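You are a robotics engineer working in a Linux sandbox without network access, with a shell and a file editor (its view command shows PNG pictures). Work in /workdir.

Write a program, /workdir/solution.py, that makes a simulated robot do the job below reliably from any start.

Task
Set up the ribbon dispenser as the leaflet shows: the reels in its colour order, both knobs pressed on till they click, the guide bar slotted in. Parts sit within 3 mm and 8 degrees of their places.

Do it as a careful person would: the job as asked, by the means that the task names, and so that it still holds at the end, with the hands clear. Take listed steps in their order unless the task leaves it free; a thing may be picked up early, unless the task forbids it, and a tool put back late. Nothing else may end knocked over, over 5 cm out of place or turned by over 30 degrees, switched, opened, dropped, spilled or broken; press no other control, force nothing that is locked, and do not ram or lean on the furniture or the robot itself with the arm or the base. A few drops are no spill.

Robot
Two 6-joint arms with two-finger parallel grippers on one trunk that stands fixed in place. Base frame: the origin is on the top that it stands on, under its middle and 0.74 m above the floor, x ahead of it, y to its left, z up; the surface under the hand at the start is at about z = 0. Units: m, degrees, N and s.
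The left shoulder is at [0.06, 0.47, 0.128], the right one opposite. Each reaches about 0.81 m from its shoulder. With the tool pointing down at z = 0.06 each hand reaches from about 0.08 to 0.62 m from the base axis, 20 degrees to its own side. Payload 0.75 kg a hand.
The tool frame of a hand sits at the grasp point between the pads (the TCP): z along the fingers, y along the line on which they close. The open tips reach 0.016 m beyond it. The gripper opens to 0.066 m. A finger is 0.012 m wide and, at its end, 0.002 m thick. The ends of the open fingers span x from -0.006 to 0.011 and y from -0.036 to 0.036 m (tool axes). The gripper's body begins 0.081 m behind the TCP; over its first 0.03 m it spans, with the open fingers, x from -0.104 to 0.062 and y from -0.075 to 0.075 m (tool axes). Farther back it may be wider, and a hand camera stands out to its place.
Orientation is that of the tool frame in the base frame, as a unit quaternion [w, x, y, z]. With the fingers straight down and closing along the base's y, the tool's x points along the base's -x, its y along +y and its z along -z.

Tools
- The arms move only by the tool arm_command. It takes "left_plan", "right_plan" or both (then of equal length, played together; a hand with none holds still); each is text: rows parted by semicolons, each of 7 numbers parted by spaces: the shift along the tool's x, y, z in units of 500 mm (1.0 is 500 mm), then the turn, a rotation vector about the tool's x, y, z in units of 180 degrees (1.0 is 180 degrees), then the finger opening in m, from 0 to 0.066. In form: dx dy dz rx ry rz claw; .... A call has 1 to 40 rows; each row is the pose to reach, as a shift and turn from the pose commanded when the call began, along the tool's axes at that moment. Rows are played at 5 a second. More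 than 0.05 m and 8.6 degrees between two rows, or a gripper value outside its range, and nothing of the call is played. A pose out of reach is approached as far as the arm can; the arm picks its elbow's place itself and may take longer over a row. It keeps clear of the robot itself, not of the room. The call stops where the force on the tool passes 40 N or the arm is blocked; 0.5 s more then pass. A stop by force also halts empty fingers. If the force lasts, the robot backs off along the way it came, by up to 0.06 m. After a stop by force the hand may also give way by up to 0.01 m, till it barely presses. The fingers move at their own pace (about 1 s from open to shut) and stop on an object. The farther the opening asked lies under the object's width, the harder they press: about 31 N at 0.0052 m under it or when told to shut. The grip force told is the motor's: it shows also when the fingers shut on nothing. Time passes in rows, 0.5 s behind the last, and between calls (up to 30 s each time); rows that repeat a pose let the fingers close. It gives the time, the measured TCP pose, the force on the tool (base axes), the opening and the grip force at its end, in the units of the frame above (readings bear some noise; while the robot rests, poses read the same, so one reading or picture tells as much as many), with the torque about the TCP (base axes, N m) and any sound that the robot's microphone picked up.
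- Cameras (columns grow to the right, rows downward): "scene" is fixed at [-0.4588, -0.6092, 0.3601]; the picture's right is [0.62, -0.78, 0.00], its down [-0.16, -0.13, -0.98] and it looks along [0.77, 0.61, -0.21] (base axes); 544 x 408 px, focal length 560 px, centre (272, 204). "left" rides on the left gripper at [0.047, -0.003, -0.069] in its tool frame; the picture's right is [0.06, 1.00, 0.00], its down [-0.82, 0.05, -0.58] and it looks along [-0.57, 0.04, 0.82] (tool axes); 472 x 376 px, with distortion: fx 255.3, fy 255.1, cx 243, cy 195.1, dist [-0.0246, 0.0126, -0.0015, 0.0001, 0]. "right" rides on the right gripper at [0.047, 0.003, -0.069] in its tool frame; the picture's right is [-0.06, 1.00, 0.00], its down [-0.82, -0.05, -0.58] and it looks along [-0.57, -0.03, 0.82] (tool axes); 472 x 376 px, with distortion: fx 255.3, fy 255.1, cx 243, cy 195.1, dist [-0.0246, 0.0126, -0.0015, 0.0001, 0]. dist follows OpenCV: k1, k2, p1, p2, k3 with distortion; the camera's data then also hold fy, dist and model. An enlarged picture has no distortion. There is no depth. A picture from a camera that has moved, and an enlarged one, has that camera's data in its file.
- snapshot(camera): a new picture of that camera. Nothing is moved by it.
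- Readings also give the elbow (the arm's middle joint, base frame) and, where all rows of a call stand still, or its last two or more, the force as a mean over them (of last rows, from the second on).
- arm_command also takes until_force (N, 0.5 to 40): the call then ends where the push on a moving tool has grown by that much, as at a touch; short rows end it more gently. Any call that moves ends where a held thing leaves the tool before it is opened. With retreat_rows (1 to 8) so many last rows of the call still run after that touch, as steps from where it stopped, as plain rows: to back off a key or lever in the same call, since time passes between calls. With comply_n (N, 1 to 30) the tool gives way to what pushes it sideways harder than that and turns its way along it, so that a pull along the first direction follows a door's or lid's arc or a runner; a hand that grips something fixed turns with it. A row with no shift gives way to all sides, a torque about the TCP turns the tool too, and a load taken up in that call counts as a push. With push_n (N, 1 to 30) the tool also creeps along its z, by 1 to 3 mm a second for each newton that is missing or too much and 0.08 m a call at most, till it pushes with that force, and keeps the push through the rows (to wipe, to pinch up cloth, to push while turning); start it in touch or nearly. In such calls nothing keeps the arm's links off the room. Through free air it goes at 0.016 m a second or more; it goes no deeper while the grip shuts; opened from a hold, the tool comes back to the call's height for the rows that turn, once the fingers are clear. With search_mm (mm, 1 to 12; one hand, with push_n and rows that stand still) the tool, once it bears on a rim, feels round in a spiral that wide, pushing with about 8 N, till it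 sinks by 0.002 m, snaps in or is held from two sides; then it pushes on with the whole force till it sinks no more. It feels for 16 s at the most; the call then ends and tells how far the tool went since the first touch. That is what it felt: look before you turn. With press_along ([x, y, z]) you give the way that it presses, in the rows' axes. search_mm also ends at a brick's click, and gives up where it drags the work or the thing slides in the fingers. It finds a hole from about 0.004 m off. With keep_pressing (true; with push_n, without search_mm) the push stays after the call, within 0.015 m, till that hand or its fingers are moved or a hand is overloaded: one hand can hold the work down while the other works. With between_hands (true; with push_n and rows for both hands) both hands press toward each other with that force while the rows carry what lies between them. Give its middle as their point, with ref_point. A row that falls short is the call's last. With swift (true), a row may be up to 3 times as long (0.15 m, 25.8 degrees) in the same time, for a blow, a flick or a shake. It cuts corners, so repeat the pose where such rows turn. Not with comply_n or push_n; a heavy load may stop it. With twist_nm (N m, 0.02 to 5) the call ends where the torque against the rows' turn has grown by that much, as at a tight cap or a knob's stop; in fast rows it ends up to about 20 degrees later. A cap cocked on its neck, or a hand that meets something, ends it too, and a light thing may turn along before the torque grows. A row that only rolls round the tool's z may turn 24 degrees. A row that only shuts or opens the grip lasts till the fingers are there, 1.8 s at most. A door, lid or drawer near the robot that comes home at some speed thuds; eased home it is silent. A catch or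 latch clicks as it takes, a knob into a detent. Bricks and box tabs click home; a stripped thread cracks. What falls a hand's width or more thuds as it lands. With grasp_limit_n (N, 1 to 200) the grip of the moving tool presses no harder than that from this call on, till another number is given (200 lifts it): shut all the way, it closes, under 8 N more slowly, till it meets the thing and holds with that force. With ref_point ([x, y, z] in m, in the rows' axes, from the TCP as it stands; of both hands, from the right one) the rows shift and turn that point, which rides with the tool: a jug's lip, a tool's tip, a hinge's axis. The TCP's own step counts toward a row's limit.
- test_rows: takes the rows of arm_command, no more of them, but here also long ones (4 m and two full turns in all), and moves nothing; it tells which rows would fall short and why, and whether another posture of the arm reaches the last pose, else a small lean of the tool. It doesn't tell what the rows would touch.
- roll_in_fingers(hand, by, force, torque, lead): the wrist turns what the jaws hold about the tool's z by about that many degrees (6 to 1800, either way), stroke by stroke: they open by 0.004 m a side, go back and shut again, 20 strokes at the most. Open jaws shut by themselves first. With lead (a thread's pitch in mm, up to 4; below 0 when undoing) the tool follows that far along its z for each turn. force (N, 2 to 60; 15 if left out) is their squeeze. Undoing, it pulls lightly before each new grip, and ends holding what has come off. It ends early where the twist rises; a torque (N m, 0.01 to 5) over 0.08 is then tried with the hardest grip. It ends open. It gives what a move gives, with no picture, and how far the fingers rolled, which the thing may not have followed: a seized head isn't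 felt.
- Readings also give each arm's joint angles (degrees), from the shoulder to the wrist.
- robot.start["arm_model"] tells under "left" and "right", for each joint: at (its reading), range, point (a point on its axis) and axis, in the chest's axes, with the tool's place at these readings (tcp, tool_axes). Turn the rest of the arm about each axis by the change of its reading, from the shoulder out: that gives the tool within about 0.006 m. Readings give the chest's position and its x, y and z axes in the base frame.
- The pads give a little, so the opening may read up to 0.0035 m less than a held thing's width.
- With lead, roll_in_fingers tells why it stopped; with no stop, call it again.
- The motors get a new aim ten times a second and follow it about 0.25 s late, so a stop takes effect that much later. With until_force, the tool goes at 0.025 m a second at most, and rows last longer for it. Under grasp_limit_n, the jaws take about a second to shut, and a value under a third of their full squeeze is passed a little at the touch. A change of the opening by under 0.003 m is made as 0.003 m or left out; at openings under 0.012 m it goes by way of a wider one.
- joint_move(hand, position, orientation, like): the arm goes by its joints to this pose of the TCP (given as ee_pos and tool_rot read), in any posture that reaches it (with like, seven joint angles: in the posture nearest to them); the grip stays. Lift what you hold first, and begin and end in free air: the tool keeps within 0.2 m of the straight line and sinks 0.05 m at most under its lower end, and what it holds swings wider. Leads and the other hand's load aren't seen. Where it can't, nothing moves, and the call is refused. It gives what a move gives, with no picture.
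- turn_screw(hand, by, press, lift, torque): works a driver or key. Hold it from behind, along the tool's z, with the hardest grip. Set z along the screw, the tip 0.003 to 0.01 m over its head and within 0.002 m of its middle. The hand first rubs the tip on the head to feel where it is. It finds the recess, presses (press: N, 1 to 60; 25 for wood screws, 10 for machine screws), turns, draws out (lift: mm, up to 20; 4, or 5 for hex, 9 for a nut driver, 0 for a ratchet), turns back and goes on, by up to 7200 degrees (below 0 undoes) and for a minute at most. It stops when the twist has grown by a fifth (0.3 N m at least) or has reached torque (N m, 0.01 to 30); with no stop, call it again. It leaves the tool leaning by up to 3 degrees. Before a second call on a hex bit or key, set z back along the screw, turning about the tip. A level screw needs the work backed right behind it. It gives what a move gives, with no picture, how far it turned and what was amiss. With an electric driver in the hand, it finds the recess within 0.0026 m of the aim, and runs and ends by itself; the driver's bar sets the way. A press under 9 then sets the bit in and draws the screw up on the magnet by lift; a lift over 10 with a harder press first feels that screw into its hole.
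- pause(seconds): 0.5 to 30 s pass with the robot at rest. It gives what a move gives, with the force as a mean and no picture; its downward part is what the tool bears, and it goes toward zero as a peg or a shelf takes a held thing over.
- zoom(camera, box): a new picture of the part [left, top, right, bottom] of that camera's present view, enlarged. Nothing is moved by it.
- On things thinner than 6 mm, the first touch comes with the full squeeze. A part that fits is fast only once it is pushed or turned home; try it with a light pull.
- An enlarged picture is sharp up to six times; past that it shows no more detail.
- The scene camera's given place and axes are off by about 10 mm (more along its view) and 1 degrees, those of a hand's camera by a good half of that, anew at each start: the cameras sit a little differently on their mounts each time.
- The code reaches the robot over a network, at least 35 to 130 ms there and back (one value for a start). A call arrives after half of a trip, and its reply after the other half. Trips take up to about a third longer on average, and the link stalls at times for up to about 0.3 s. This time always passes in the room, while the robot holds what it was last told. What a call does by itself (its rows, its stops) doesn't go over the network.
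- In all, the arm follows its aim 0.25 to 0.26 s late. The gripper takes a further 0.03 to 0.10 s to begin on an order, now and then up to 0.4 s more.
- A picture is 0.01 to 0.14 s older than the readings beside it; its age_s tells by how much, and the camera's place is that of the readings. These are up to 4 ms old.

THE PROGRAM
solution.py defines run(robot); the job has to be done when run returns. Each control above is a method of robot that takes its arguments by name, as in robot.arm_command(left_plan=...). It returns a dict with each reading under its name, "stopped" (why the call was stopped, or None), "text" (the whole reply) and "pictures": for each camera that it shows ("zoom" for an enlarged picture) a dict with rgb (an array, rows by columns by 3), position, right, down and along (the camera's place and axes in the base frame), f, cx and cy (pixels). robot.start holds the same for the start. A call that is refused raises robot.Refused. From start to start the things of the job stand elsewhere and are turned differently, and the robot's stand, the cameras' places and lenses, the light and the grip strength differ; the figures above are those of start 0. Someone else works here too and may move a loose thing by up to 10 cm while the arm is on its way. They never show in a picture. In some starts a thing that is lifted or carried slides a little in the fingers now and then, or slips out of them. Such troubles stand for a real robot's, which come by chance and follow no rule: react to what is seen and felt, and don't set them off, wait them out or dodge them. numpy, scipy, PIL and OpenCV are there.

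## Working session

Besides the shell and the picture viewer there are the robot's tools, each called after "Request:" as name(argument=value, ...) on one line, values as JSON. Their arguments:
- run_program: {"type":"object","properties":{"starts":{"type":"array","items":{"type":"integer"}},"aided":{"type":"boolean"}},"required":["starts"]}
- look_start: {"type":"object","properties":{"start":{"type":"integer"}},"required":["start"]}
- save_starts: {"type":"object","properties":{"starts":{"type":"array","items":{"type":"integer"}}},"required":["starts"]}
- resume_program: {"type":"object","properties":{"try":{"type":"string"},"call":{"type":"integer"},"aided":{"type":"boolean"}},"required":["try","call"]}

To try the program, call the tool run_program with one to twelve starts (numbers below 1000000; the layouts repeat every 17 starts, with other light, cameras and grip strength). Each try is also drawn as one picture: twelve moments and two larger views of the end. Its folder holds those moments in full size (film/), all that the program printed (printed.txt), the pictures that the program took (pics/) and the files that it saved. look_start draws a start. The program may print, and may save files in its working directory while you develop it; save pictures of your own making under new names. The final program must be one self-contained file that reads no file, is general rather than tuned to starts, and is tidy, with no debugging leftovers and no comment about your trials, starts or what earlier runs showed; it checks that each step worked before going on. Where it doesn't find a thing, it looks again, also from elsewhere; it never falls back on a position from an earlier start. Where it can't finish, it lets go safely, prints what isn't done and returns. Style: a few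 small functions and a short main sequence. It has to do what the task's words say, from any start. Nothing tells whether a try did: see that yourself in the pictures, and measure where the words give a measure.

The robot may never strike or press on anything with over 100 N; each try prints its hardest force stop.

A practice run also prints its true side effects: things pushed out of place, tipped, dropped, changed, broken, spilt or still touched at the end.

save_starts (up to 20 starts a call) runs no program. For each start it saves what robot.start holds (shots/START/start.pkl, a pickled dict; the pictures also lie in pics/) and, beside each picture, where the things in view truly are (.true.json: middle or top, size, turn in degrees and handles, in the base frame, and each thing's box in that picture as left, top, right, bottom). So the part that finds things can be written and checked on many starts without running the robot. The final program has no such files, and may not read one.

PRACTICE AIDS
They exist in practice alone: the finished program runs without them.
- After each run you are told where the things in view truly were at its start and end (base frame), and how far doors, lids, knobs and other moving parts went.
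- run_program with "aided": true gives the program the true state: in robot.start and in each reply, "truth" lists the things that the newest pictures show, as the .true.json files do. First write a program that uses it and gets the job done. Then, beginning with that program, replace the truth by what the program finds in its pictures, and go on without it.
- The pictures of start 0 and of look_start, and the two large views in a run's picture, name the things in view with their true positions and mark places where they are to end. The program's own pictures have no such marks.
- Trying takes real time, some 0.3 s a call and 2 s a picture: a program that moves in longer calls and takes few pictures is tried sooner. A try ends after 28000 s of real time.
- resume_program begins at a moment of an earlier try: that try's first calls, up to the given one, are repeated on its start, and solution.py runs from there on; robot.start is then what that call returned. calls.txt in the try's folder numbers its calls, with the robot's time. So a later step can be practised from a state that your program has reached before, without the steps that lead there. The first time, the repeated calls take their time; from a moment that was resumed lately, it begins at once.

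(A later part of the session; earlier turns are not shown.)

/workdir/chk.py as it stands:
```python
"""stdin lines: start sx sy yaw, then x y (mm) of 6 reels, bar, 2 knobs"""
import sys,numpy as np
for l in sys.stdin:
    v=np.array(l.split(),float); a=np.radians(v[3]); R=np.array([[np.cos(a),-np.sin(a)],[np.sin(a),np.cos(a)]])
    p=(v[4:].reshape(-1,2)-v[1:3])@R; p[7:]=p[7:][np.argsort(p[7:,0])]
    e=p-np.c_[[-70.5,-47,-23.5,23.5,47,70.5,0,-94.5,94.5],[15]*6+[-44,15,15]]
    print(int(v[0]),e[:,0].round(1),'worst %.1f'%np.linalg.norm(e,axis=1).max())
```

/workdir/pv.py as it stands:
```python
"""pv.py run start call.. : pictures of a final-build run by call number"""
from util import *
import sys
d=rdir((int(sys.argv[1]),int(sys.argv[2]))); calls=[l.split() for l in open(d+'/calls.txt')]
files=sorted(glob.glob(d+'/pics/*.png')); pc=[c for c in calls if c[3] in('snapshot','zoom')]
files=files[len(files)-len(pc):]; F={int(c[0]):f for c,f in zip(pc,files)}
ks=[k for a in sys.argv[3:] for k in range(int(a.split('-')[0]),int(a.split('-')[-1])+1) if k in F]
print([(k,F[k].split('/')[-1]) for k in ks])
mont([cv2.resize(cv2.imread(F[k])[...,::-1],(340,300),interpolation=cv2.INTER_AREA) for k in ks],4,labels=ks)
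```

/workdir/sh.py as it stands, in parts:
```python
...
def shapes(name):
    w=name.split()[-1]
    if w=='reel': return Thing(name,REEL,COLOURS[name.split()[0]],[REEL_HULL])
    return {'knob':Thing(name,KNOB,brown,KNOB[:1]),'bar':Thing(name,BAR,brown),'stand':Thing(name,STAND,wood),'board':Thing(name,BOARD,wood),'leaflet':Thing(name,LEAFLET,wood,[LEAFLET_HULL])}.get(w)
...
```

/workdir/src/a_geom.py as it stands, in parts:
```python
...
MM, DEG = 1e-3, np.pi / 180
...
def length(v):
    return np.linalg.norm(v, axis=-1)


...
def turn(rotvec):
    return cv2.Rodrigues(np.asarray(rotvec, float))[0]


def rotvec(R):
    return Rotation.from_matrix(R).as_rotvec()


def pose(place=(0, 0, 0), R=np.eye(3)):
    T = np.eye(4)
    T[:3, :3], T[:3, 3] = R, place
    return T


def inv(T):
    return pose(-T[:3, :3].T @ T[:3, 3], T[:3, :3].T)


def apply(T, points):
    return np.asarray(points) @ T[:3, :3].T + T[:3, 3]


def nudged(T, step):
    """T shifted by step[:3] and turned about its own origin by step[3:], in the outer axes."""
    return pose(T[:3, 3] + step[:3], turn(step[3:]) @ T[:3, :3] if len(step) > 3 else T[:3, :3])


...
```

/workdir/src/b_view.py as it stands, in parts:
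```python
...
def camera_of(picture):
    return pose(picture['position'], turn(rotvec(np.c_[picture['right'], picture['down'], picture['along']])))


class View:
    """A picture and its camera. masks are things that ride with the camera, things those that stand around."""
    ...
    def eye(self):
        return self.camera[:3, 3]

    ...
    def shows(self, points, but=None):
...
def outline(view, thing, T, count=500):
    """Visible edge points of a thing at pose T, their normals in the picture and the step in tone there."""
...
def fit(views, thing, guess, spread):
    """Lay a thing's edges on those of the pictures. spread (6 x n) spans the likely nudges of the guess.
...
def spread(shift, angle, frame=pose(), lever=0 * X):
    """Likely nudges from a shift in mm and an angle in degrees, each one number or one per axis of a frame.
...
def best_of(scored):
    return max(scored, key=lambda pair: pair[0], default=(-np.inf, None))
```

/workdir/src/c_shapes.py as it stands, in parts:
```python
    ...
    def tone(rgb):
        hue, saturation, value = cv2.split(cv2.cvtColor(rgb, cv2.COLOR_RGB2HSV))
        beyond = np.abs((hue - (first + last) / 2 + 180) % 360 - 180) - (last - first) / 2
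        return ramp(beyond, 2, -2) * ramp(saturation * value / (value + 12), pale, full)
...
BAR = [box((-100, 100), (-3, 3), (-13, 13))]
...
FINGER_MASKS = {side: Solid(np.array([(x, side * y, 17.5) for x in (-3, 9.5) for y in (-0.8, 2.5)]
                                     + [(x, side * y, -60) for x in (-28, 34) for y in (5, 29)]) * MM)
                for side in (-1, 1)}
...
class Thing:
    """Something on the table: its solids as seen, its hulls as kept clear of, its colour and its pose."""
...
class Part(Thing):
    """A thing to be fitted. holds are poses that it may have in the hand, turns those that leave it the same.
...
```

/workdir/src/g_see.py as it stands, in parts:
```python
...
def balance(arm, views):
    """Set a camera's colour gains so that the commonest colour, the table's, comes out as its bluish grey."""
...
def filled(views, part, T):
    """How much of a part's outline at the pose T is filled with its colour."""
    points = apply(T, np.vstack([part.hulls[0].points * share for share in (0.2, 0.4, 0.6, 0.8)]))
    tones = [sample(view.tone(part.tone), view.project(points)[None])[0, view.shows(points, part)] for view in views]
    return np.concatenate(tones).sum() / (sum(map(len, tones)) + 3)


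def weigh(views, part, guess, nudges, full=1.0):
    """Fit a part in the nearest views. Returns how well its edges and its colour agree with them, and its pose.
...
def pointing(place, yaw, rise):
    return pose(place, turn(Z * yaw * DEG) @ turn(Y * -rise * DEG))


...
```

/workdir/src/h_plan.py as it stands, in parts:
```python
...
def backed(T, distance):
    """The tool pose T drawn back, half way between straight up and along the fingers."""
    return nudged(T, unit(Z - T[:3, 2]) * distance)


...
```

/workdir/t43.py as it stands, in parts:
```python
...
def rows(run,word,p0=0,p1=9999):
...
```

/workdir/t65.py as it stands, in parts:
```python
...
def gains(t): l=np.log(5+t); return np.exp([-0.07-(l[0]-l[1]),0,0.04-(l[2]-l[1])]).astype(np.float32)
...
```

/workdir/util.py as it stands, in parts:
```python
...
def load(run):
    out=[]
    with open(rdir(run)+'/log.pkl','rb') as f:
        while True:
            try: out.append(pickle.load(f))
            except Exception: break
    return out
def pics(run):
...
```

Request:
run_program(starts=[140,141,142,143,144,145,146,147,148])

```text
start 140: the program ran to its end; ended at 738 s after 553 calls; force stops 0; side effects: none; picture: runs/029_start140/film.png
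truly, at the start (base frame, m): dispenser stand middle [0.288, 0.023, 0.051], turned 111.0 degrees; ribbon reel middle [0.383, -0.326, 0.042], turned 96.0 degrees; ribbon reel middle [0.451, 0.229, 0.011], turned -44.0 degrees; ribbon reel middle [0.462, -0.242, 0.011], turned -48.0 degrees; ribbon reel middle [0.468, 0.375, 0.011], turned 141.0 degrees; ribbon reel middle [0.446, -0.192, 0.011], turned 85.0 degrees; guide bar middle [0.223, -0.283, 0.028], turned -94.0 degrees; end knob middle [0.284, 0.261, 0.029], turned -5.0 degrees; end knob middle [0.283, -0.217, 0.029], turned 176.0 degrees; ribbon dispenser leaflet middle [0.571, 0.031, 0.133], turned -91.0 degrees; reel and bar board middle [0.303, -0.288, 0.013], turned -94.0 degrees; reel board middle [0.314, 0.328, 0.01], turned -95.0 degrees
truly, at the end (base frame, m): dispenser stand middle [0.288, 0.023, 0.051], turned 111.0 degrees; ribbon reel middle [0.299, -0.047, 0.083], turned 111.0 degrees; ribbon reel middle [0.29, -0.025, 0.083], turned 111.0 degrees; ribbon reel middle [0.282, -0.004, 0.083], turned 111.0 degrees; ribbon reel middle [0.265, 0.04, 0.083], turned 111.0 degrees; ribbon reel middle [0.257, 0.062, 0.083], turned 111.0 degrees; ribbon reel middle [0.249, 0.084, 0.083], turned 111.0 degrees; guide bar middle [0.329, 0.039, 0.045], turned -69.0 degrees; end knob middle [0.24, 0.106, 0.084], turned -159.0 degrees; end knob middle [0.307, -0.07, 0.084], turned -159.0 degrees; reel board middle [0.314, 0.328, 0.01], turned -95.0 degrees; reel and bar board middle [0.297, -0.288, 0.013], turned -93.0 degrees
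The dispenser is set up.

start 141: the program ran to its end; ended at 588 s after 480 calls; force stops 0; side effects: none; picture: runs/029_start141/film.png
truly, at the start (base frame, m): dispenser stand middle [0.253, -0.005, 0.051], turned 26.0 degrees; ribbon reel middle [0.383, 0.297, 0.044], turned 27.0 degrees; ribbon reel middle [0.4, -0.285, 0.042], turned -1.0 degrees; ribbon reel middle [0.349, -0.401, 0.042], turned 88.0 degrees; ribbon reel middle [0.419, 0.224, 0.042], turned 159.0 degrees; ribbon reel middle [0.317, -0.314, 0.042], turned -178.0 degrees; guide bar middle [0.227, -0.288, 0.028], turned -92.0 degrees; end knob middle [0.307, 0.23, 0.029], turned -5.0 degrees; end knob middle [0.284, -0.22, 0.029], turned 178.0 degrees; reel and bar board middle [0.307, -0.291, 0.013], turned -92.0 degrees; ribbon dispenser leaflet middle [0.58, -0.001, 0.133], turned -90.0 degrees; reel board middle [0.338, 0.297, 0.01], turned -95.0 degrees
truly, at the end (base frame, m): dispenser stand middle [0.252, -0.003, 0.051], turned 26.0 degrees; ribbon reel middle [0.182, -0.02, 0.083], turned -154.0 degrees; ribbon reel middle [0.203, -0.01, 0.083], turned 26.0 degrees; ribbon reel middle [0.223, 0.0, 0.083], turned 26.0 degrees; ribbon reel middle [0.265, 0.021, 0.083], turned 26.0 degrees; ribbon reel middle [0.286, 0.031, 0.083], turned -154.0 degrees; ribbon reel middle [0.308, 0.041, 0.083], turned -154.0 degrees; guide bar middle [0.271, -0.042, 0.045], turned -154.0 degrees; end knob middle [0.33, 0.052, 0.084], turned 116.0 degrees; end knob middle [0.16, -0.03, 0.084], turned -64.0 degrees; reel and bar board middle [0.306, -0.291, 0.013], turned -92.0 degrees; reel board middle [0.338, 0.297, 0.01], turned -95.0 degrees
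The dispenser is set up.

start 142: the program ran to its end; ended at 1140 s after 840 calls; force stops 0; side effects: none; picture: runs/029_start142/film.png
truly, at the start (base frame, m): dispenser stand middle [0.303, 0.016, 0.051], turned 167.0 degrees; ribbon reel middle [0.325, 0.481, 0.042], turned -130.0 degrees; ribbon reel middle [0.472, -0.28, 0.042], turned -9.0 degrees; ribbon reel middle [0.332, 0.247, 0.042], turned -84.0 degrees; ribbon reel middle [0.356, -0.234, 0.042], turned 102.0 degrees; ribbon reel middle [0.427, 0.409, 0.042], turned -175.0 degrees; ribbon reel middle [0.368, -0.319, 0.042], turned 136.0 degrees; guide bar middle [0.298, -0.27, 0.028], turned -82.0 degrees; end knob middle [0.33, 0.286, 0.029], turned 4.0 degrees; end knob middle [0.344, -0.194, 0.029], turned -173.0 degrees; reel and bar board middle [0.378, -0.26, 0.013], turned -82.0 degrees; ribbon dispenser leaflet middle [0.621, 0.02, 0.133], turned -90.0 degrees; reel board middle [0.351, 0.357, 0.01], turned -87.0 degrees
truly, at the end (base frame, m): dispenser stand middle [0.302, 0.013, 0.051], turned 165.0 degrees; ribbon reel middle [0.366, -0.019, 0.083], turned -15.0 degrees; ribbon reel middle [0.343, -0.013, 0.083], turned -15.0 degrees; ribbon reel middle [0.32, -0.007, 0.083], turned -15.0 degrees; ribbon reel middle [0.277, 0.005, 0.083], turned -15.0 degrees; ribbon reel middle [0.253, 0.011, 0.083], turned -15.0 degrees; ribbon reel middle [0.23, 0.017, 0.083], turned -15.0 degrees; guide bar middle [0.105, 0.078, 0.013], turned -91.0 degrees; end knob middle [0.207, 0.023, 0.084], turned -105.0 degrees; end knob middle [0.39, -0.025, 0.084], turned 75.0 degrees; reel board middle [0.351, 0.357, 0.01], turned -87.0 degrees; reel and bar board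 middle [0.377, -0.26, 0.013], turned -82.0 degrees
Trying again: the guide bar is not where it was
Trying again: the guide bar is not where it was
Trying again: the guide bar is not where it was
Trying again: the guide bar is not where it was
Trying again: the guide bar is not where it was
Trying again: the guide bar is not where it was
Trying again: the guide bar is not where it was
Trying again: the guide bar is not where it was
Trying again: the guide bar is not where it was
Trying again: the guide bar is not where it was
Trying again: the guide bar is not where it was
Trying again: the guide bar is not where it was
Not done: the guide bar is not where it was; the guide bar is not in its place

start 143: the program ran to its end; ended at 612 s after 492 calls; force stops 0; side effects: none; picture: runs/029_start143/film.png
truly, at the start (base frame, m): dispenser stand middle [0.282, 0.036, 0.051], turned 30.0 degrees; ribbon reel middle [0.44, 0.428, 0.042], turned -130.0 degrees; ribbon reel middle [0.293, -0.336, 0.042], turned 134.0 degrees; ribbon reel middle [0.39, 0.215, 0.042], turned 177.0 degrees; ribbon reel middle [0.377, -0.508, 0.027], turned -12.0 degrees; ribbon reel middle [0.407, 0.33, 0.042], turned -65.0 degrees; ribbon reel middle [0.37, -0.145, 0.042], turned -90.0 degrees; guide bar middle [0.245, -0.22, 0.028], turned -90.0 degrees; end knob middle [0.284, 0.284, 0.029], turned -9.0 degrees; end knob middle [0.3, -0.151, 0.029], turned 180.0 degrees; reel and bar board middle [0.325, -0.22, 0.013], turned -90.0 degrees; ribbon dispenser leaflet middle [0.57, 0.046, 0.133], turned -92.0 degrees; reel board middle [0.319, 0.348, 0.01], turned -99.0 degrees
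truly, at the end (base frame, m): dispenser stand middle [0.28, 0.038, 0.051], turned 32.0 degrees; ribbon reel middle [0.212, 0.013, 0.083], turned 32.0 degrees; ribbon reel middle [0.232, 0.026, 0.083], turned 32.0 degrees; ribbon reel middle [0.252, 0.038, 0.083], turned 32.0 degrees; ribbon reel middle [0.292, 0.063, 0.083], turned 31.0 degrees; ribbon reel middle [0.312, 0.075, 0.083], turned 32.0 degrees; ribbon reel middle [0.331, 0.087, 0.083], turned -148.0 degrees; guide bar middle [0.303, 0.0, 0.045], turned -148.0 degrees; end knob middle [0.352, 0.1, 0.084], turned 122.0 degrees; end knob middle [0.191, 0.001, 0.084], turned 122.0 degrees; reel board middle [0.319, 0.348, 0.01], turned -99.0 degrees; reel and bar board middle [0.323, -0.22, 0.013], turned -90.0 degrees
The dispenser is set up.

start 144: the program ran to its end; ended at 716 s after 522 calls; force stops 0; side effects: none; picture: runs/029_start144/film.png
truly, at the start (base frame, m): dispenser stand middle [0.28, 0.051, 0.051], turned -95.0 degrees; ribbon reel middle [0.344, 0.483, 0.042], turned 132.0 degrees; ribbon reel middle [0.259, -0.223, 0.042], turned 66.0 degrees; ribbon reel middle [0.383, 0.395, 0.042], turned 168.0 degrees; ribbon reel middle [0.432, -0.305, 0.011], turned 2.0 degrees; ribbon reel middle [0.262, 0.478, 0.042], turned -56.0 degrees; ribbon reel middle [0.541, -0.255, 0.027], turned 95.0 degrees; guide bar middle [0.2, -0.229, 0.028], turned -94.0 degrees; end knob middle [0.24, 0.295, 0.029], turned -9.0 degrees; end knob middle [0.26, -0.163, 0.029], turned 176.0 degrees; ribbon dispenser leaflet middle [0.525, 0.065, 0.133], turned -90.0 degrees; reel and bar board middle [0.28, -0.234, 0.013], turned -94.0 degrees; reel board middle [0.276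, 0.359, 0.01], turned -100.0 degrees
truly, at the end (base frame, m): dispenser stand middle [0.281, 0.051, 0.051], turned -94.0 degrees; ribbon reel middle [0.301, 0.12, 0.083], turned 86.0 degrees; ribbon reel middle [0.299, 0.098, 0.083], turned 86.0 degrees; ribbon reel middle [0.298, 0.073, 0.083], turned 86.0 degrees; ribbon reel middle [0.294, 0.027, 0.083], turned 86.0 degrees; ribbon reel middle [0.292, 0.004, 0.083], turned -94.0 degrees; ribbon reel middle [0.29, -0.02, 0.083], turned 86.0 degrees; guide bar middle [0.237, 0.055, 0.045], turned -94.0 degrees; end knob middle [0.303, 0.144, 0.084], turned 176.0 degrees; end knob middle [0.288, -0.044, 0.084], turned 176.0 degrees; reel board middle [0.276, 0.359, 0.01], turned -100.0 degrees; reel and bar board middle [0.279, -0.233, 0.013], turned -93.0 degrees; ribbon dispenser leaflet middle [0.525, 0.065, 0.133], turned -90.0 degrees
Trying again: the blue reel is not where it was
The dispenser is set up.

start 145: the program ran to its end; ended at 722 s after 556 calls; force stops 0; side effects: none; picture: runs/029_start145/film.png
truly, at the start (base frame, m): dispenser stand middle [0.333, 0.063, 0.051], turned -52.0 degrees; ribbon reel middle [0.423, 0.491, 0.042], turned 111.0 degrees; ribbon reel middle [0.444, -0.314, 0.042], turned -18.0 degrees; ribbon reel middle [0.478, 0.282, 0.042], turned 3.0 degrees; ribbon reel middle [0.336, -0.342, 0.042], turned 177.0 degrees; ribbon reel middle [0.46, 0.361, 0.042], turned -164.0 degrees; ribbon reel middle [0.455, -0.144, 0.042], turned 126.0 degrees; guide bar middle [0.269, -0.234, 0.028], turned -99.0 degrees; end knob middle [0.338, 0.305, 0.029], turned 11.0 degrees; end knob middle [0.335, -0.174, 0.029], turned 171.0 degrees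; reel and bar board middle [0.348, -0.246, 0.013], turned -99.0 degrees; ribbon dispenser leaflet middle [0.622, 0.066, 0.133], turned -90.0 degrees; reel board middle [0.349, 0.378, 0.01], turned -79.0 degrees
truly, at the end (base frame, m): dispenser stand middle [0.333, 0.062, 0.051], turned -52.0 degrees; ribbon reel middle [0.302, 0.127, 0.083], turned 128.0 degrees; ribbon reel middle [0.315, 0.109, 0.083], turned 128.0 degrees; ribbon reel middle [0.331, 0.089, 0.083], turned -52.0 degrees; ribbon reel middle [0.358, 0.053, 0.083], turned -52.0 degrees; ribbon reel middle [0.373, 0.034, 0.083], turned 128.0 degrees; ribbon reel middle [0.388, 0.015, 0.083], turned -52.0 degrees; guide bar middle [0.298, 0.035, 0.045], turned -52.0 degrees; end knob middle [0.287, 0.146, 0.084], turned -142.0 degrees; end knob middle [0.403, -0.004, 0.084], turned 38.0 degrees; reel and bar board middle [0.348, -0.246, 0.013], turned -99.0 degrees; reel board middle [0.349, 0.378, 0.01], turned -79.0 degrees
The dispenser is set up.

start 146: the program ran to its end; ended at 844 s after 601 calls; force stops 0; side effects: none; picture: runs/029_start146/film.png
truly, at the start (base frame, m): dispenser stand middle [0.277, 0.101, 0.051], turned 9.0 degrees; ribbon reel middle [0.296, 0.43, 0.042], turned 32.0 degrees; ribbon reel middle [0.313, -0.252, 0.042], turned 169.0 degrees; ribbon reel middle [0.397, 0.193, 0.023], turned -159.0 degrees; ribbon reel middle [0.413, -0.156, 0.042], turned -37.0 degrees; ribbon reel middle [0.395, 0.53, 0.011], turned -76.0 degrees; ribbon reel middle [0.438, -0.302, 0.042], turned -58.0 degrees; guide bar middle [0.238, -0.203, 0.028], turned -80.0 degrees; end knob middle [0.304, 0.28, 0.029], turned 5.0 degrees; end knob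 middle [0.281, -0.126, 0.029], turned -170.0 degrees; reel and bar board middle [0.317, -0.19, 0.013], turned -80.0 degrees; ribbon dispenser leaflet middle [0.566, 0.038, 0.133], turned -89.0 degrees; reel board middle [0.322, 0.351, 0.01], turned -85.0 degrees
truly, at the end (base frame, m): dispenser stand middle [0.275, 0.104, 0.051], turned 10.0 degrees; ribbon reel middle [0.203, 0.106, 0.083], turned -170.0 degrees; ribbon reel middle [0.226, 0.11, 0.083], turned 10.0 degrees; ribbon reel middle [0.249, 0.114, 0.083], turned 10.0 degrees; ribbon reel middle [0.295, 0.123, 0.083], turned -170.0 degrees; ribbon reel middle [0.319, 0.127, 0.083], turned 10.0 degrees; ribbon reel middle [0.341, 0.131, 0.083], turned 10.0 degrees; guide bar middle [0.283, 0.06, 0.045], turned -170.0 degrees; end knob middle [0.365, 0.135, 0.084], turned 100.0 degrees; end knob middle [0.179, 0.102, 0.084], turned 100.0 degrees; reel board middle [0.322, 0.351, 0.01], turned -85.0 degrees; reel and bar board middle [0.317, -0.19, 0.013], turned -80.0 degrees
The dispenser is set up.

start 147: the program ran to its end; ended at 773 s after 642 calls; force stops 0; side effects: none; picture: runs/029_start147/film.png
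truly, at the start (base frame, m): dispenser stand middle [0.289, 0.059, 0.051], turned 47.0 degrees; ribbon reel middle [0.356, 0.443, 0.042], turned 46.0 degrees; ribbon reel middle [0.514, -0.35, 0.011], turned -88.0 degrees; ribbon reel middle [0.442, 0.49, 0.042], turned 148.0 degrees; ribbon reel middle [0.659, -0.214, 0.027], turned -87.0 degrees; ribbon reel middle [0.51, 0.204, 0.011], turned 137.0 degrees; ribbon reel middle [0.357, -0.321, 0.042], turned 145.0 degrees; guide bar middle [0.292, -0.254, 0.028], turned -92.0 degrees; end knob middle [0.333, 0.3, 0.029], turned 1.0 degrees; end knob middle [0.35, -0.187, 0.029], turned 178.0 degrees; reel and bar board middle [0.372, -0.257, 0.013], turned -92.0 degrees; ribbon dispenser leaflet middle [0.633, 0.086, 0.133], turned -90.0 degrees; reel board middle [0.357, 0.37, 0.01], turned -90.0 degrees
truly, at the end (base frame, m): dispenser stand middle [0.289, 0.06, 0.051], turned 46.0 degrees; ribbon reel middle [0.23, 0.02, 0.083], turned -133.0 degrees; ribbon reel middle [0.246, 0.037, 0.083], turned -133.0 degrees; ribbon reel middle [0.262, 0.054, 0.083], turned 46.0 degrees; ribbon reel middle [0.294, 0.087, 0.083], turned -134.0 degrees; ribbon reel middle [0.31, 0.104, 0.083], turned 46.0 degrees; ribbon reel middle [0.326, 0.122, 0.083], turned -134.0 degrees; guide bar middle [0.321, 0.03, 0.045], turned -134.0 degrees; end knob middle [0.343, 0.139, 0.084], turned -43.0 degrees; end knob middle [0.213, 0.002, 0.084], turned 136.0 degrees; reel board middle [0.353, 0.369, 0.01], turned -91.0 degrees; reel and bar board middle [0.372, -0.257, 0.013], turned -92.0 degrees
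The dispenser is set up.

start 148: the program ran to its end; ended at 656 s after 495 calls; force stops 0; side effects: none; picture: runs/029_start148/film.png
truly, at the start (base frame, m): dispenser stand middle [0.225, 0.028, 0.051], turned 47.0 degrees; ribbon reel middle [0.416, 0.237, 0.024], turned 149.0 degrees; ribbon reel middle [0.37, -0.266, 0.042], turned -99.0 degrees; ribbon reel middle [0.384, 0.372, 0.041], turned -22.0 degrees; ribbon reel middle [0.367, -0.377, 0.042], turned -42.0 degrees; ribbon reel middle [0.246, 0.436, 0.042], turned -46.0 degrees; ribbon reel middle [0.268, -0.159, 0.042], turned 62.0 degrees; guide bar middle [0.198, -0.287, 0.028], turned -87.0 degrees; end knob middle [0.256, 0.242, 0.029], turned 1.0 degrees; end knob middle [0.25, -0.216, 0.029], turned -178.0 degrees; reel and bar board middle [0.278, -0.284, 0.013], turned -87.0 degrees; ribbon dispenser leaflet middle [0.525, 0.015, 0.133], turned -90.0 degrees; reel board middle [0.28, 0.312, 0.01], turned -89.0 degrees
truly, at the end (base frame, m): dispenser stand middle [0.225, 0.027, 0.051], turned 47.0 degrees; ribbon reel middle [0.165, -0.014, 0.083], turned 47.0 degrees; ribbon reel middle [0.181, 0.003, 0.083], turned -133.0 degrees; ribbon reel middle [0.198, 0.021, 0.083], turned -133.0 degrees; ribbon reel middle [0.23, 0.055, 0.083], turned 47.0 degrees; ribbon reel middle [0.245, 0.071, 0.083], turned 47.0 degrees; ribbon reel middle [0.262, 0.089, 0.083], turned 46.0 degrees; guide bar middle [0.257, -0.002, 0.045], turned -133.0 degrees; end knob middle [0.279, 0.106, 0.084], turned -43.0 degrees; end knob middle [0.149, -0.031, 0.084], turned -43.0 degrees; reel and bar board middle [0.277, -0.284, 0.013], turned -88.0 degrees; reel board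 middle [0.277, 0.312, 0.01], turned -90.0 degrees
Trying again: stopped in row 6 (right hand): the held thing left the tool; the commanded pose is now the measured one
The dispenser is set up.
```

```bash
cd /workdir; python3 chk.py <<'EOF' | head -20
140 288 23 111 299 -47 290 -25 282 -4 265 40 257 62 249 84 329 39 240 106 307 -70
141 252 -3 26 182 -20 203 -10 223 0 265 21 286 31 308 41 271 -42 330 52 160 -30
143 280 38 32 212 13 232 26 252 38 292 63 312 75 331 87 303 0 352 100 191 1
144 281 51 -94 301 120 299 98 298 73 294 27 292 4 290 -20 237 55 303 144 288 -44
145 333 62 -52 302 127 315 109 331 89 358 53 373 34 388 15 298 35 287 146 403 -4
146 275 104 10 203 106 226 110 249 114 295 123 319 127 341 131 283 60 365 135 179 102
147 289 60 46 230 20 246 37 262 54 294 87 310 104 326 122 321 30 343 139 213 2
148 225 27 47 165 -14 181 3 198 21 230 55 245 71 262 89 257 -2 279 106 149 -31
EOF
for s in 142 144 148; do echo == $s; grep joint_move runs/029_start$s/calls.txt | cut -d' ' -f1 | tr '\n' ' '; done; echo; c=$(grep joint_move runs/029_start142/calls.txt | sed -n 3p | cut -d' ' -f1); python3 pv.py 29 142 $((c-22))-$c $((c+20))-$((c+30)) | head -c 700
```

```text
140 [1.2 1.5 0.4 0.6 0.5 0.4 0.2 0.9 0.2] worst 1.5
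141 [ 0.1 -0.1 -1.2 -1.3 -1.5 -0.9 -0.  -0.  -0.3] worst 1.7
143 [-0.4 -0.1 -0.2 -0.1 -0.3 -1.3 -0.6 -0.6 -0.6] worst 1.4
144 [ 0.3 -1.1  0.4 -0.5 -0.9 -0.3 -0.9  0.2 -0.2] worst 1.4
145 [ 0.2 -1.1  1.  -1.  -0.3  0.4 -0.3 -0.   0.6] worst 1.3
146 [-0.1 -0.2 -0.4 -0.5  0.3 -0.8  0.2 -0.4 -0.5] worst 0.8
147 [ 0.7  0.6  0.4 -0.6 -0.8 -0.2  0.6 -0.  -0.2] worst 1.5
148 [-0.4 -0.6  0.7  0.4 -1.2  0.1  0.6  0.2  0.1] worst 1.2
== 142
3 5 519 521 548 550 577 579 606 608 635 637 664 666 693 695 722 724 751 753 780 782 809 811 838 840 == 144
3 5 8 99 100 520 522 == 148
3 5 8 439 440 493 494 
[(498, '542_right.png'), (500, '544_right.png'), (504, '548_right.png'), (506, '550_right.png'), (513, '558_left.png'), (515, '560_left.png'), (539, '584_left.png'), (540, '585_zoom.png'), (542, '588_left.png'), (544, '590_left.png')]
```

View /workdir/v/a.png

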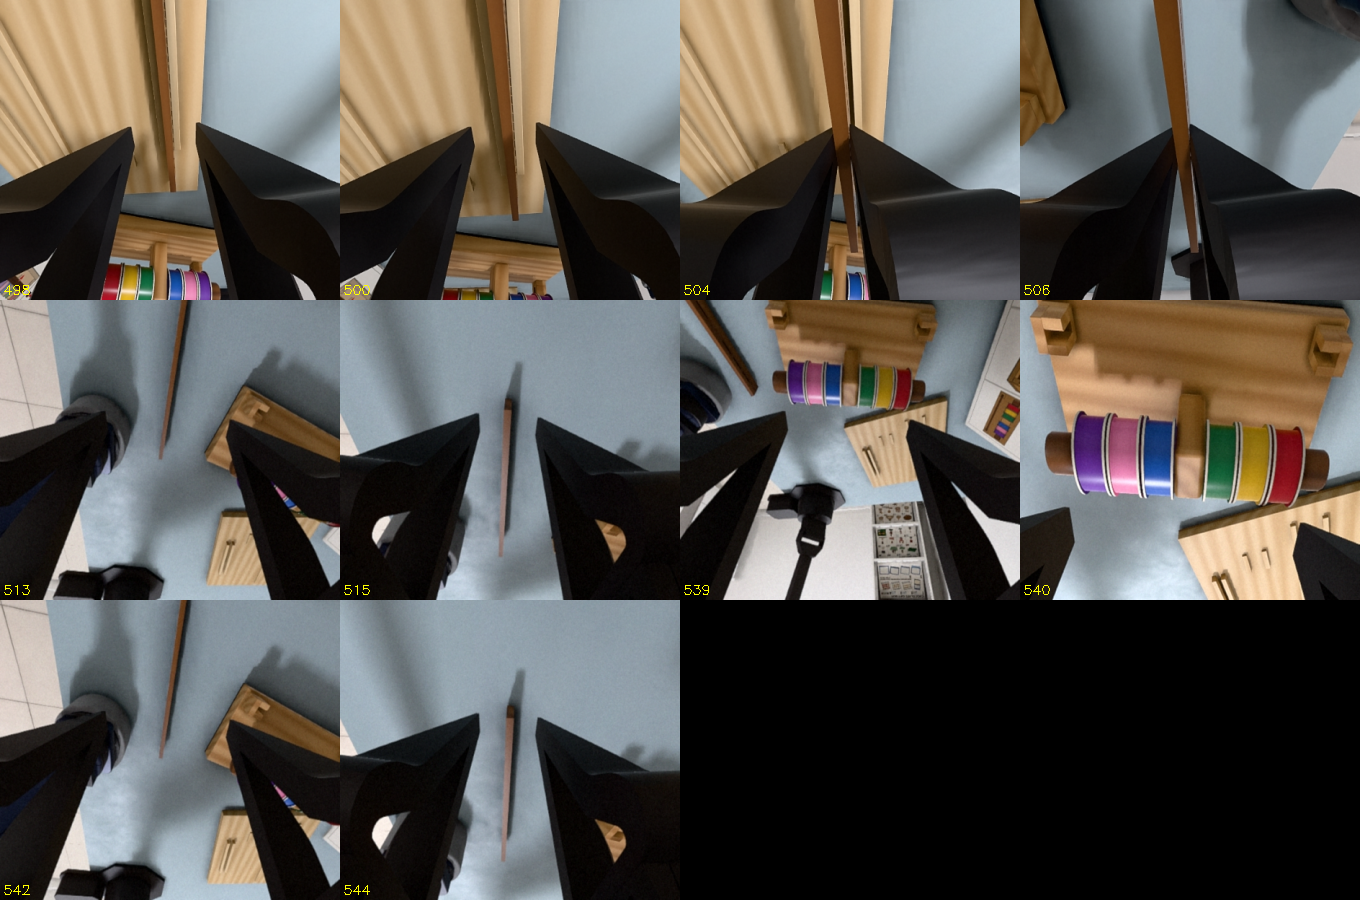

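```bash
cd /workdir && sed -n '/^def brown/,/^def [a-z]*(/p' src/c_shapes.py src/a_geom.py | head -20; sed -n 1,32p src/c_shapes.py; cat src/h_plan.py | head -100; cat > t73.py <<'EOF'
from util import *
import json, solution as S
def view_of(f):
    p=json.load(open(f+'.json')); p['rgb']=cv2.imread(f+'.png')[...,::-1]
    return S.View(p,S.camera_of(p),[])
bar=S.Part('guide bar',S.BAR,S.brown,S.BAR[0],[(15,0)],[0],[0],(0,180))
for f in ('560_left','590_left'):
    v=view_of('runs/029_start142/pics/'+f); tab=np.median(v.rgb[20:100,280:420].reshape(-1,3),0); l=np.log(5+tab)
    v.rgb*=np.exp([-0.07-(l[0]-l[1]),0,0.04-(l[2]-l[1])]).astype(np.float32)
    print(tab,[(r,v.rgb[r,c].round().astype(int).tolist(),round(float(v.tone(S.brown)[r,c]),2)) for r,c in ((130,234),(150,233),(180,232),(220,230),(260,227),(300,225))])
    g=S.pointing((0.105,0.078,0.013),-91,0)
    q,T=S.best_of(S.fit([v],bar,S.nudged(g,np.array([a,b,0])),S.spread(6,2)) for a in(-.01,0,.01) for b in(-.01,0,.01))
    print(f,round(q,2),T[:3,3],'filled',S.filled([v],bar,T))
EOF
python3 t73.py | head
```

```text
def brown(rgb):
    redness = np.log(rgb + 15) @ [1, -1.12, 0.12]
    return 0.8 * hued(10, 34, 0.25, 0.45)(rgb) * ramp(redness, 0.23, 0.33) + 0.2 * ramp(redness, -0.06, 0.06)


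COLOURS = {'red': hued(-13, 10, 0.35, 0.6), 'yellow': hued(38.5, 70, 0.25, 0.55), 'green': hued(85, 175, 0.2, 0.45),
           'blue': hued(205, 240, 0.3, 0.55), 'purple': hued(255, 291, 0.2, 0.45), 'pink': hued(296, 347, 0.15, 0.35)}

ROD_Y, ROD_Z, ROD_END, POST, REEL_PITCH, KNOB_X = 15.0, 84.5, 96.3, 10.5, 23.5, 94.5
SLOT_Y, SLOT_FLOOR, SLOT_TOP = -44.1, 32.2, 52.2
STAND = [box((-112, 112), (-58, 58), (3.2, 24), 0.7),
         box((-POST, POST), (ROD_Y - 18.7, ROD_Y + 18.7), (21, 102), 1.7),
         lathe([(-ROD_END, 5), (1 - ROD_END, 6), (ROD_END - 1, 6), (ROD_END, 5)], ROD_Y, ROD_Z, tone=0.5)]
STAND += [box((e * 100.7, e * 108), (SLOT_Y - 10, SLOT_Y + 10), (24, SLOT_TOP)) for e in (-1, 1)]
STAND += [box((e * 88.3, e * 107.9), (SLOT_Y + s * 4.4, SLOT_Y + s * 10), (24, SLOT_TOP))
          for e in (-1, 1) for s in (-1, 1)]
REEL = [lathe([(-9.5, 25), (9.5, 25)]), lathe([(-11.05, 7.5), (11.05, 7.5)], sides=20, tone=0.5)]
REEL += [lathe([(e * 9.5, 27), (e * 11, 27)], tone=0, end_tone=1) for e in (-1, 1)]
REEL_HULL = lathe([(-11, 27), (11, 27)], sides=24)
KNOB = [lathe([(-11.4, 9.3), (-10.2, 12.55), (-7.65, 14), (10.4, 14), (11.4, 13)]),


# ---------------------------------------------------------------- the colours and shapes of things

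def wood(rgb):
    return ramp((rgb[..., 0] - rgb[..., 2]) / (rgb[..., 0] + rgb[..., 2] + 20), -0.08, 0.35)


def bluish(rgb):
    return ramp(wood(rgb), 0.17, 0.12)


def black(rgb):
    return ramp(rgb.max(-1), 110, 45)


def hued(first, last, pale, full):
    """The tone of a colour with a hue between two angles and a saturation over pale, or better full."""
    def tone(rgb):
        hue, saturation, value = cv2.split(cv2.cvtColor(rgb, cv2.COLOR_RGB2HSV))
        beyond = np.abs((hue - (first + last) / 2 + 180) % 360 - 180) - (last - first) / 2
        return ramp(beyond, 2, -2) * ramp(saturation * value / (value + 12), pale, full)
    return tone


def brown(rgb):
    redness = np.log(rgb + 15) @ [1, -1.12, 0.12]
    return 0.8 * hued(10, 34, 0.25, 0.45)(rgb) * ramp(redness, 0.23, 0.33) + 0.2 * ramp(redness, -0.06, 0.06)


COLOURS = {'red': hued(-13, 10, 0.35, 0.6), 'yellow': hued(38.5, 70, 0.25, 0.55), 'green': hued(85, 175, 0.2, 0.45),
           'blue': hued(205, 240, 0.3, 0.55), 'purple': hued(255, 291, 0.2, 0.45), 'pink': hued(296, 347, 0.15, 0.35)}


# ---------------------------------------------------------------- choosing grips

def backed(T, distance):
    """The tool pose T drawn back, half way between straight up and along the fingers."""
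    return nudged(T, unit(Z - T[:3, 2]) * distance)


def tightness(cell, arm, part, angles):
    """A cost that grows as the hand comes near other things at any of these joint angles."""
    balls = np.vstack([arm.balls(q, part.opening) for q in angles] + [arm.balls(angles[0], part.width)])
    balls[balls[:, 3] > 0.014, 3] += 0.008
    rooms = np.array([thing.clearance(balls) for thing in cell.things if thing.pose is not None and thing is not part])
    return (np.maximum(7 - rooms / MM, 0) ** 2).sum() / 16


def best_turn(cell, arm, part, hold, poses, limit):
    """The least cost at which an arm holds a part so at all these poses, and the turn of the part that it takes."""
    options, best = [], (limit, None)
    for turned in part.turns[(poses[0] @ part.turns @ inv(hold))[:, 2, 2] < -0.45]:
        tools = [T @ turned @ inv(hold) for T in poses]
        cost = (np.arccos(min(-tools[0][2, 2], 1)) / (45 * DEG)) ** 2
        if cost < limit:
            tools += [backed(tools[-1], far) for far in (0.015, 0.035, 0.06)]
            angles, slacks = zip(*(ease(arm, T) for T in tools))
            if min(slacks) > 0:
                strain = max(3 * ramp(-q[2] / DEG, 10, 58) ** 2 + (q[5] / 4) ** 2 for q in angles)
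                options.append((cost + strain + max(1.5 - min(slacks) / 8, 0) ** 2, turned, angles))
    for cost, turned, angles in sorted(options, key=lambda option: option[0]):
        if cost < best[0]:
            best = min(best, (cost + tightness(cell, arm, part, angles), turned), key=lambda option: option[0])
    return best


def grips(cell, part, poses, choices=None, limit=15):
    """(cost, arm, hold, turn) for each way to hold a part at these poses, best first. choices are earlier grips."""
    if choices is None:
        choices = [((np.arccos(abs(hold[0, 0])) / (50 * DEG)) ** 2 + length(hold[:3, 3]) / 0.04, arm, hold, None)
                   for arm in cell.arms for hold in part.holds]
    found = []
    for cost, arm, hold, _ in choices:
        if cost < limit and length(poses[0][:3, 3] - arm.shoulder) < 0.78:
            more, turned = best_turn(cell, arm, part, hold, poses, limit - cost)
            found += [(cost + more, arm, hold, turned)] * (turned is not None)
    return sorted(found, key=lambda grip: grip[0])


def pressing_holds(cell):
    """For each knob an arm and the knob's pose before its closed fingertips, with room between the hands."""
    def ways(knob):
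        T = cell.short_of_seat(knob, 0)
        return [(cost, arm, hold @ inv(turned), arm.balls(joints_for(arm.shoulder, T @ turned @ inv(hold))))
                for cost, arm, hold, turned in grips(cell, knob, [T, cell.short_of_seat(knob, 10)], choices)]

    choices = [((45 - lean) / 20, arm, pointing((tip * MM, 0, 0.016), yaw, lean) @ pose(0.0114 * X), None)
               for arm in cell.arms for tip, yaw in ((8.2, 0), (-2, 180)) for lean in range(20, 50, 5)]
    for a, b in sorted(product(*map(ways, cell.knobs)), key=lambda pair: pair[0][0] + pair[1][0]):
        if a[1] is not b[1] and apart(a[3], b[3]) > 0.04:
            log('press', a[0], b[0], a[2][:3, 0], b[2][:3, 0])  # dev
            return a[1:3], b[1:3]
    raise Trouble('the two knobs cannot be pressed at once')


def resting_places(cell, part):
    """(cost, pose) for the ways in which a part can stand or lie on the table with room around it."""
    stances = [turn(Z * yaw * DEG) for yaw in range(0, 360 // part.flips, 30)]
    stances += [turn(Y * np.pi / 2)] * (part in cell.reels)
    for x, y, R in product(np.arange(0.1, 0.55, 0.04), np.arange(-0.44, 0.45, 0.04), stances):
        T = pose((x, y, -(part.hulls[0].points @ R[2]).min()), R)
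        room = cell.clearance(np.c_[apply(T, part.balls[:, :3]), part.balls[:, 3]], [cell.table, part])
        if room > 0.018:
            yield 1.5 * ramp(room, 0.06, 0.018) + length(T[:3, 3] - cell.stand.pose[:3, 3]), T


def choose_move(cell, part):
    """The arm, hold and turn with which to take a part, and where to set it down if it needs a second grip.

    To be fitted, the bar has to be held near the end that is under the camera."""
    def fitting(choices):
        return [grip for grip in grips(cell, part, cell.seat_poses(part), choices)
                if part.round or grip[2][:3, 3] @ grip[2][:3, 0] < -0.055]

    takes, gives = grips(cell, part, [part.pose]), fitting(None)
    if not takes or not gives:
        raise Trouble(f'no grip on the {part.name}')
    best, chosen, stop = 28, None, None
    for direct in fitting(takes)[:1]:
        best, chosen = direct[0] - 1, direct
    for cost, T in sorted(resting_places(cell, part), key=lambda place: place[0]) if best > takes[0][0] else []:
        for put in grips(cell, part, [T], takes[:10], best - cost - gives[0][0])[:1]:
            retake = min([10] + [grip[0] for grip in grips(cell, part, [T], gives[:8], best - cost - put[0])])
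            if cost + put[0] + retake < best:
                best, chosen, stop = cost + put[0] + retake, put, T
    if chosen is None:
        raise Trouble(f'no way to move the {part.name}')
    log('move', part.name, chosen[1].side, 'cost %.1f' % best, 'pitch %.0f' % (np.arctan2(chosen[2][0, 2], chosen[2][0, 0]) / DEG), stop is not None and stop[:3, 3])  # dev
    return *next(take[1:] for take in takes if take[1] is chosen[1] and take[2] is chosen[2]), stop
[135.6362 149.3956 159.2639] [(130, [62, 36, 21], 1.0), (150, [112, 76, 59], 0.77), (180, [128, 98, 84], 0.2), (220, [147, 121, 111], 0.2), (260, [159, 131, 123], 0.2), (300, [150, 123, 117], 0.2)]
560_left 0.67 [0.0891 0.066  0.0114] filled 0.19806933
[142.9779 157.347  167.6814] [(130, [64, 67, 69], 0.03), (150, [122, 86, 67], 0.51), (180, [137, 103, 90], 0.22), (220, [159, 129, 119], 0.2), (260, [162, 139, 135], 0.2), (300, [150, 132, 128], 0.2)]
590_left 0.68 [0.0891 0.066  0.0115] filled 0.19105045
```

```bash
cd /workdir && sed -n '/^def sighted/,/^def mirrored/p;/^def visit/,/^$/p' src/f_cell.py | head -50; cat >> t73.py <<'EOF'
M=S.pose((0.047,-0.003,-0.069),S.turn(S.rotvec(np.c_[[0.06,1,0],[-0.82,0.05,-0.58],[-0.57,0.04,0.82]])))
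tool=S.backed(v.camera@S.inv(M),-0.06); print('tool in bar frame',((S.inv(T)@tool)[:3,3]*1000).round(1),'tool z',tool[:3,2].round(2))
import glob
own=[view_of(f[:-4]) for f in sorted(glob.glob('runs/029_start142/pics/0[4-6]*_left.png'))[:5]]
class A: gains=np.ones(3)
a=A()
for w in own: w.arm=a
S.balance(a,own); print('gains',a.gains)
for f in ('560_left','590_left','558_left'):
    v=view_of('runs/029_start142/pics/'+f); v.rgb*=a.gains.astype(np.float32)
    q,T=S.best_of(S.fit([v],bar,S.nudged(g,np.array([x,b,0])),S.spread(6,2)) for x in(-.01,0,.01) for b in(-.02,-.01,0,.01))
    print(f,round(q,2),T[:3,3],'filled %.2f'%S.filled([v],bar,T))
    for s in range(-45,46,15):
        k,K=S.weigh([v],bar,T@S.pose(s*S.MM*S.X),S.spread(6,6)*bar.freedom,0.75 if f=='558_left' else 0.45); print('  %d: %.2f %.0f'%(s,k,(S.inv(T)@K)[0,3]*1000),end='')
    print()
EOF
python3 t73.py | tail -n +5 | head -20
```

```text
def visit(cell, arm, spots):
    """Take a hand to the first of these poses that it can get to. Returns whether there is one."""
    for T in spots:
        if cell.room_at(arm, T) > 0.018:
            park(cell, cell.other(arm))
            if route(cell, arm, T):
                travel(cell, {arm: T})
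                return True
    return False

def sighted(arm, point, distance, R, sight):
    """The pose from which the camera looks down the z of R at a point, so many degrees off the fingers' line."""
    tilted = R @ DOWN @ turn(Y * sight * DEG)
    return pose(point + distance * R[:, 2] - tilted @ arm.mount[:3, 3], tilted)


def viewpoint(arm, point, distance, yaw, lean, sway):
    """The pose from which the camera sees a point above the fingers. Angles are in degrees from the arm's plane."""
    x, y, _ = point - arm.shoulder
    R = turn(Z * np.arctan2(y, x)) @ turn(np.array([sway, -lean, 0]) * DEG) @ turn(Z * yaw * DEG)
    return sighted(arm, point, distance, R, 17)
tool in bar frame [-117.2    3.    21.2] tool z [-0.01 -0.04 -1.  ]
gains [1.0151 1.     0.9851]
560_left 0.69 [0.0891 0.066  0.0114] filled 0.19
  -45: 0.18 -46  -30: 0.21 -27  -15: 0.30 0  0: 0.30 -0  15: 0.29 -0  30: 0.23 10  45: 0.18 27
590_left 0.7 [0.0891 0.0661 0.0116] filled 0.19
  -45: 0.17 -48  -30: 0.18 -24  -15: 0.29 0  0: 0.29 -0  15: 0.29 -0  30: 0.22 18  45: 0.18 28
558_left 0.91 [0.089  0.0632 0.0137] filled 0.64
  -45: 0.89 -44  -30: 0.84 -28  -15: 0.78 -0  0: 0.78 -0  15: 0.77 0  30: 0.50 23  45: 0.41 40
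```

```bash
cd /workdir && cat > t74.py <<'EOF'
"""cache the views that show the loose bar, with its pose as seen at the grasp"""
from sh import *
from multiprocessing import Pool
def job(d):
    run=(int(d[5:8]),int(d.split('start')[1])); L=load(run); out=[]
    sees=[int(l.split()[2][1:]) for l in open(d+'/log.txt') if ' see ' in l]
    S={x[0]:x[1][0] for n,kw,x in L if n=='note' and kw=='show' and x[0] in sees and x[1][0][0]=='guide bar'}
    K=sorted(S); P=pics(run); V={x[0]:x[1] for n,kw,x in L if n=='note' and kw=='view'}
    for i,(k0,k1) in enumerate(zip(K[::2],K[1::2])):
        if k1!=k0+1: break
        for k in V:
            if (k0-1<=k<=k0 or (i==0 and 25<k<k0)) and not P[k]['zoom'] and dict(V[k]['things'])['guide bar'] is not None:
                v=View(P[k],V[k]['camera'],[Thing('f',[m],T=T) for m,T in zip(FINGER_MASKS.values(),V[k]['masks'])]); G=S[k1][1]
                share=v.shows(apply(G,np.outer(np.linspace(-.1,.1,21),X))).mean()
                if k>=k0-1 or (share>0.55 and length(v.eye-G[:3,3])<0.36 and v.eye[2]>0.2):
                    out.append((run,k,'see' if k==k0 else 'locate' if k==k0-1 else 'other',share,{a:b for a,b in P[k].items() if a not in('read','truth')},V[k],G))
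    load.cache_clear(); return out
if __name__=='__main__':
    with Pool(2) as p: R=sum(p.map(job,sorted(glob.glob('runs/02[0234]_*')),1),[])
    pickle.dump(R,open('v/bars.pkl','wb')); print(len(R),[(t,sum(r[2]==t for r in R)) for t in('see','locate','other')])
EOF
time timeout 560 python3 t74.py 2>&1 | tail -5
```

```text
206 [('see', 79), ('locate', 79), ('other', 48)]
real	0m8.621s
user	0m8.876s
sys	0m2.552s
```

```bash
cd /workdir && cat > t75.py <<'EOF'
"""fits of the bar from starts along its length: edge quality, colour share, visible outline"""
from sh import *
import json
from multiprocessing import Pool
R=pickle.load(open('v/bars.pkl','rb'))
bar=Part('guide bar',BAR,brown,BAR[0],[(15,0)],[0],[0],(0,180))
def scan(v,G,tag):
    rng=np.random.default_rng(len(str(tag))+int(v.eye[0]*1e4)%1000); ph=rng.uniform(-7.5,7.5); rows=[]
    for s in np.arange(-75,76,15)+ph:
        g=G@pose(s*MM*X)
        if not v.shows(apply(g,bar.hulls[0].points),bar).any(): rows.append((s,s,0,0,0,0)); continue
        q,T=fit([v],bar,g,spread((6,6,5),4)*bar.freedom)
        rows.append((s,(inv(G)@T)[0,3]/MM,q,filled([v],bar,T),len(outline(v,bar,T,9999)[0]),v.shows(apply(T,np.outer(np.linspace(-.1,.1,101),X)),bar).mean()))
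    return tag,np.array(rows)
def job(i):
    run,k,kind,share,p,d,G=R[i]; things=[]
    for n,T in d['things']:
        t=shapes(n)
        if t and n!='guide bar': t.pose=T; things.append(t)
    v=View(p,d['camera'],[Thing('f',[m],T=T) for m,T in zip(FINGER_MASKS.values(),d['masks'])],things,d['gains'])
    return scan(v,G,(run,k,kind,round(share,2)))
if __name__=='__main__':
    with Pool(2) as p: O=p.map(job,range(len(R)),4)
    for f,kind in (('558_left','locate'),('560_left','see')):
        f='runs/029_start142/pics/'+f; p=json.load(open(f+'.json')); p['rgb']=cv2.imread(f+'.png')[...,::-1]; v=View(p,camera_of(p),[])
        _,G=fit([v],bar,pointing((0.089,0.0645,0.0125),-91,0),spread(6,2)); O.append(scan(v,G,((29,142),0,kind,0.8)))
    pickle.dump(O,open('v/barscan.pkl','wb'))
EOF
(timeout 3000 python3 t75.py > v/t75.txt 2>&1; echo done >> v/t75.txt) & sleep 570; cat v/t75.txt | tail -5
```

```text
done
```

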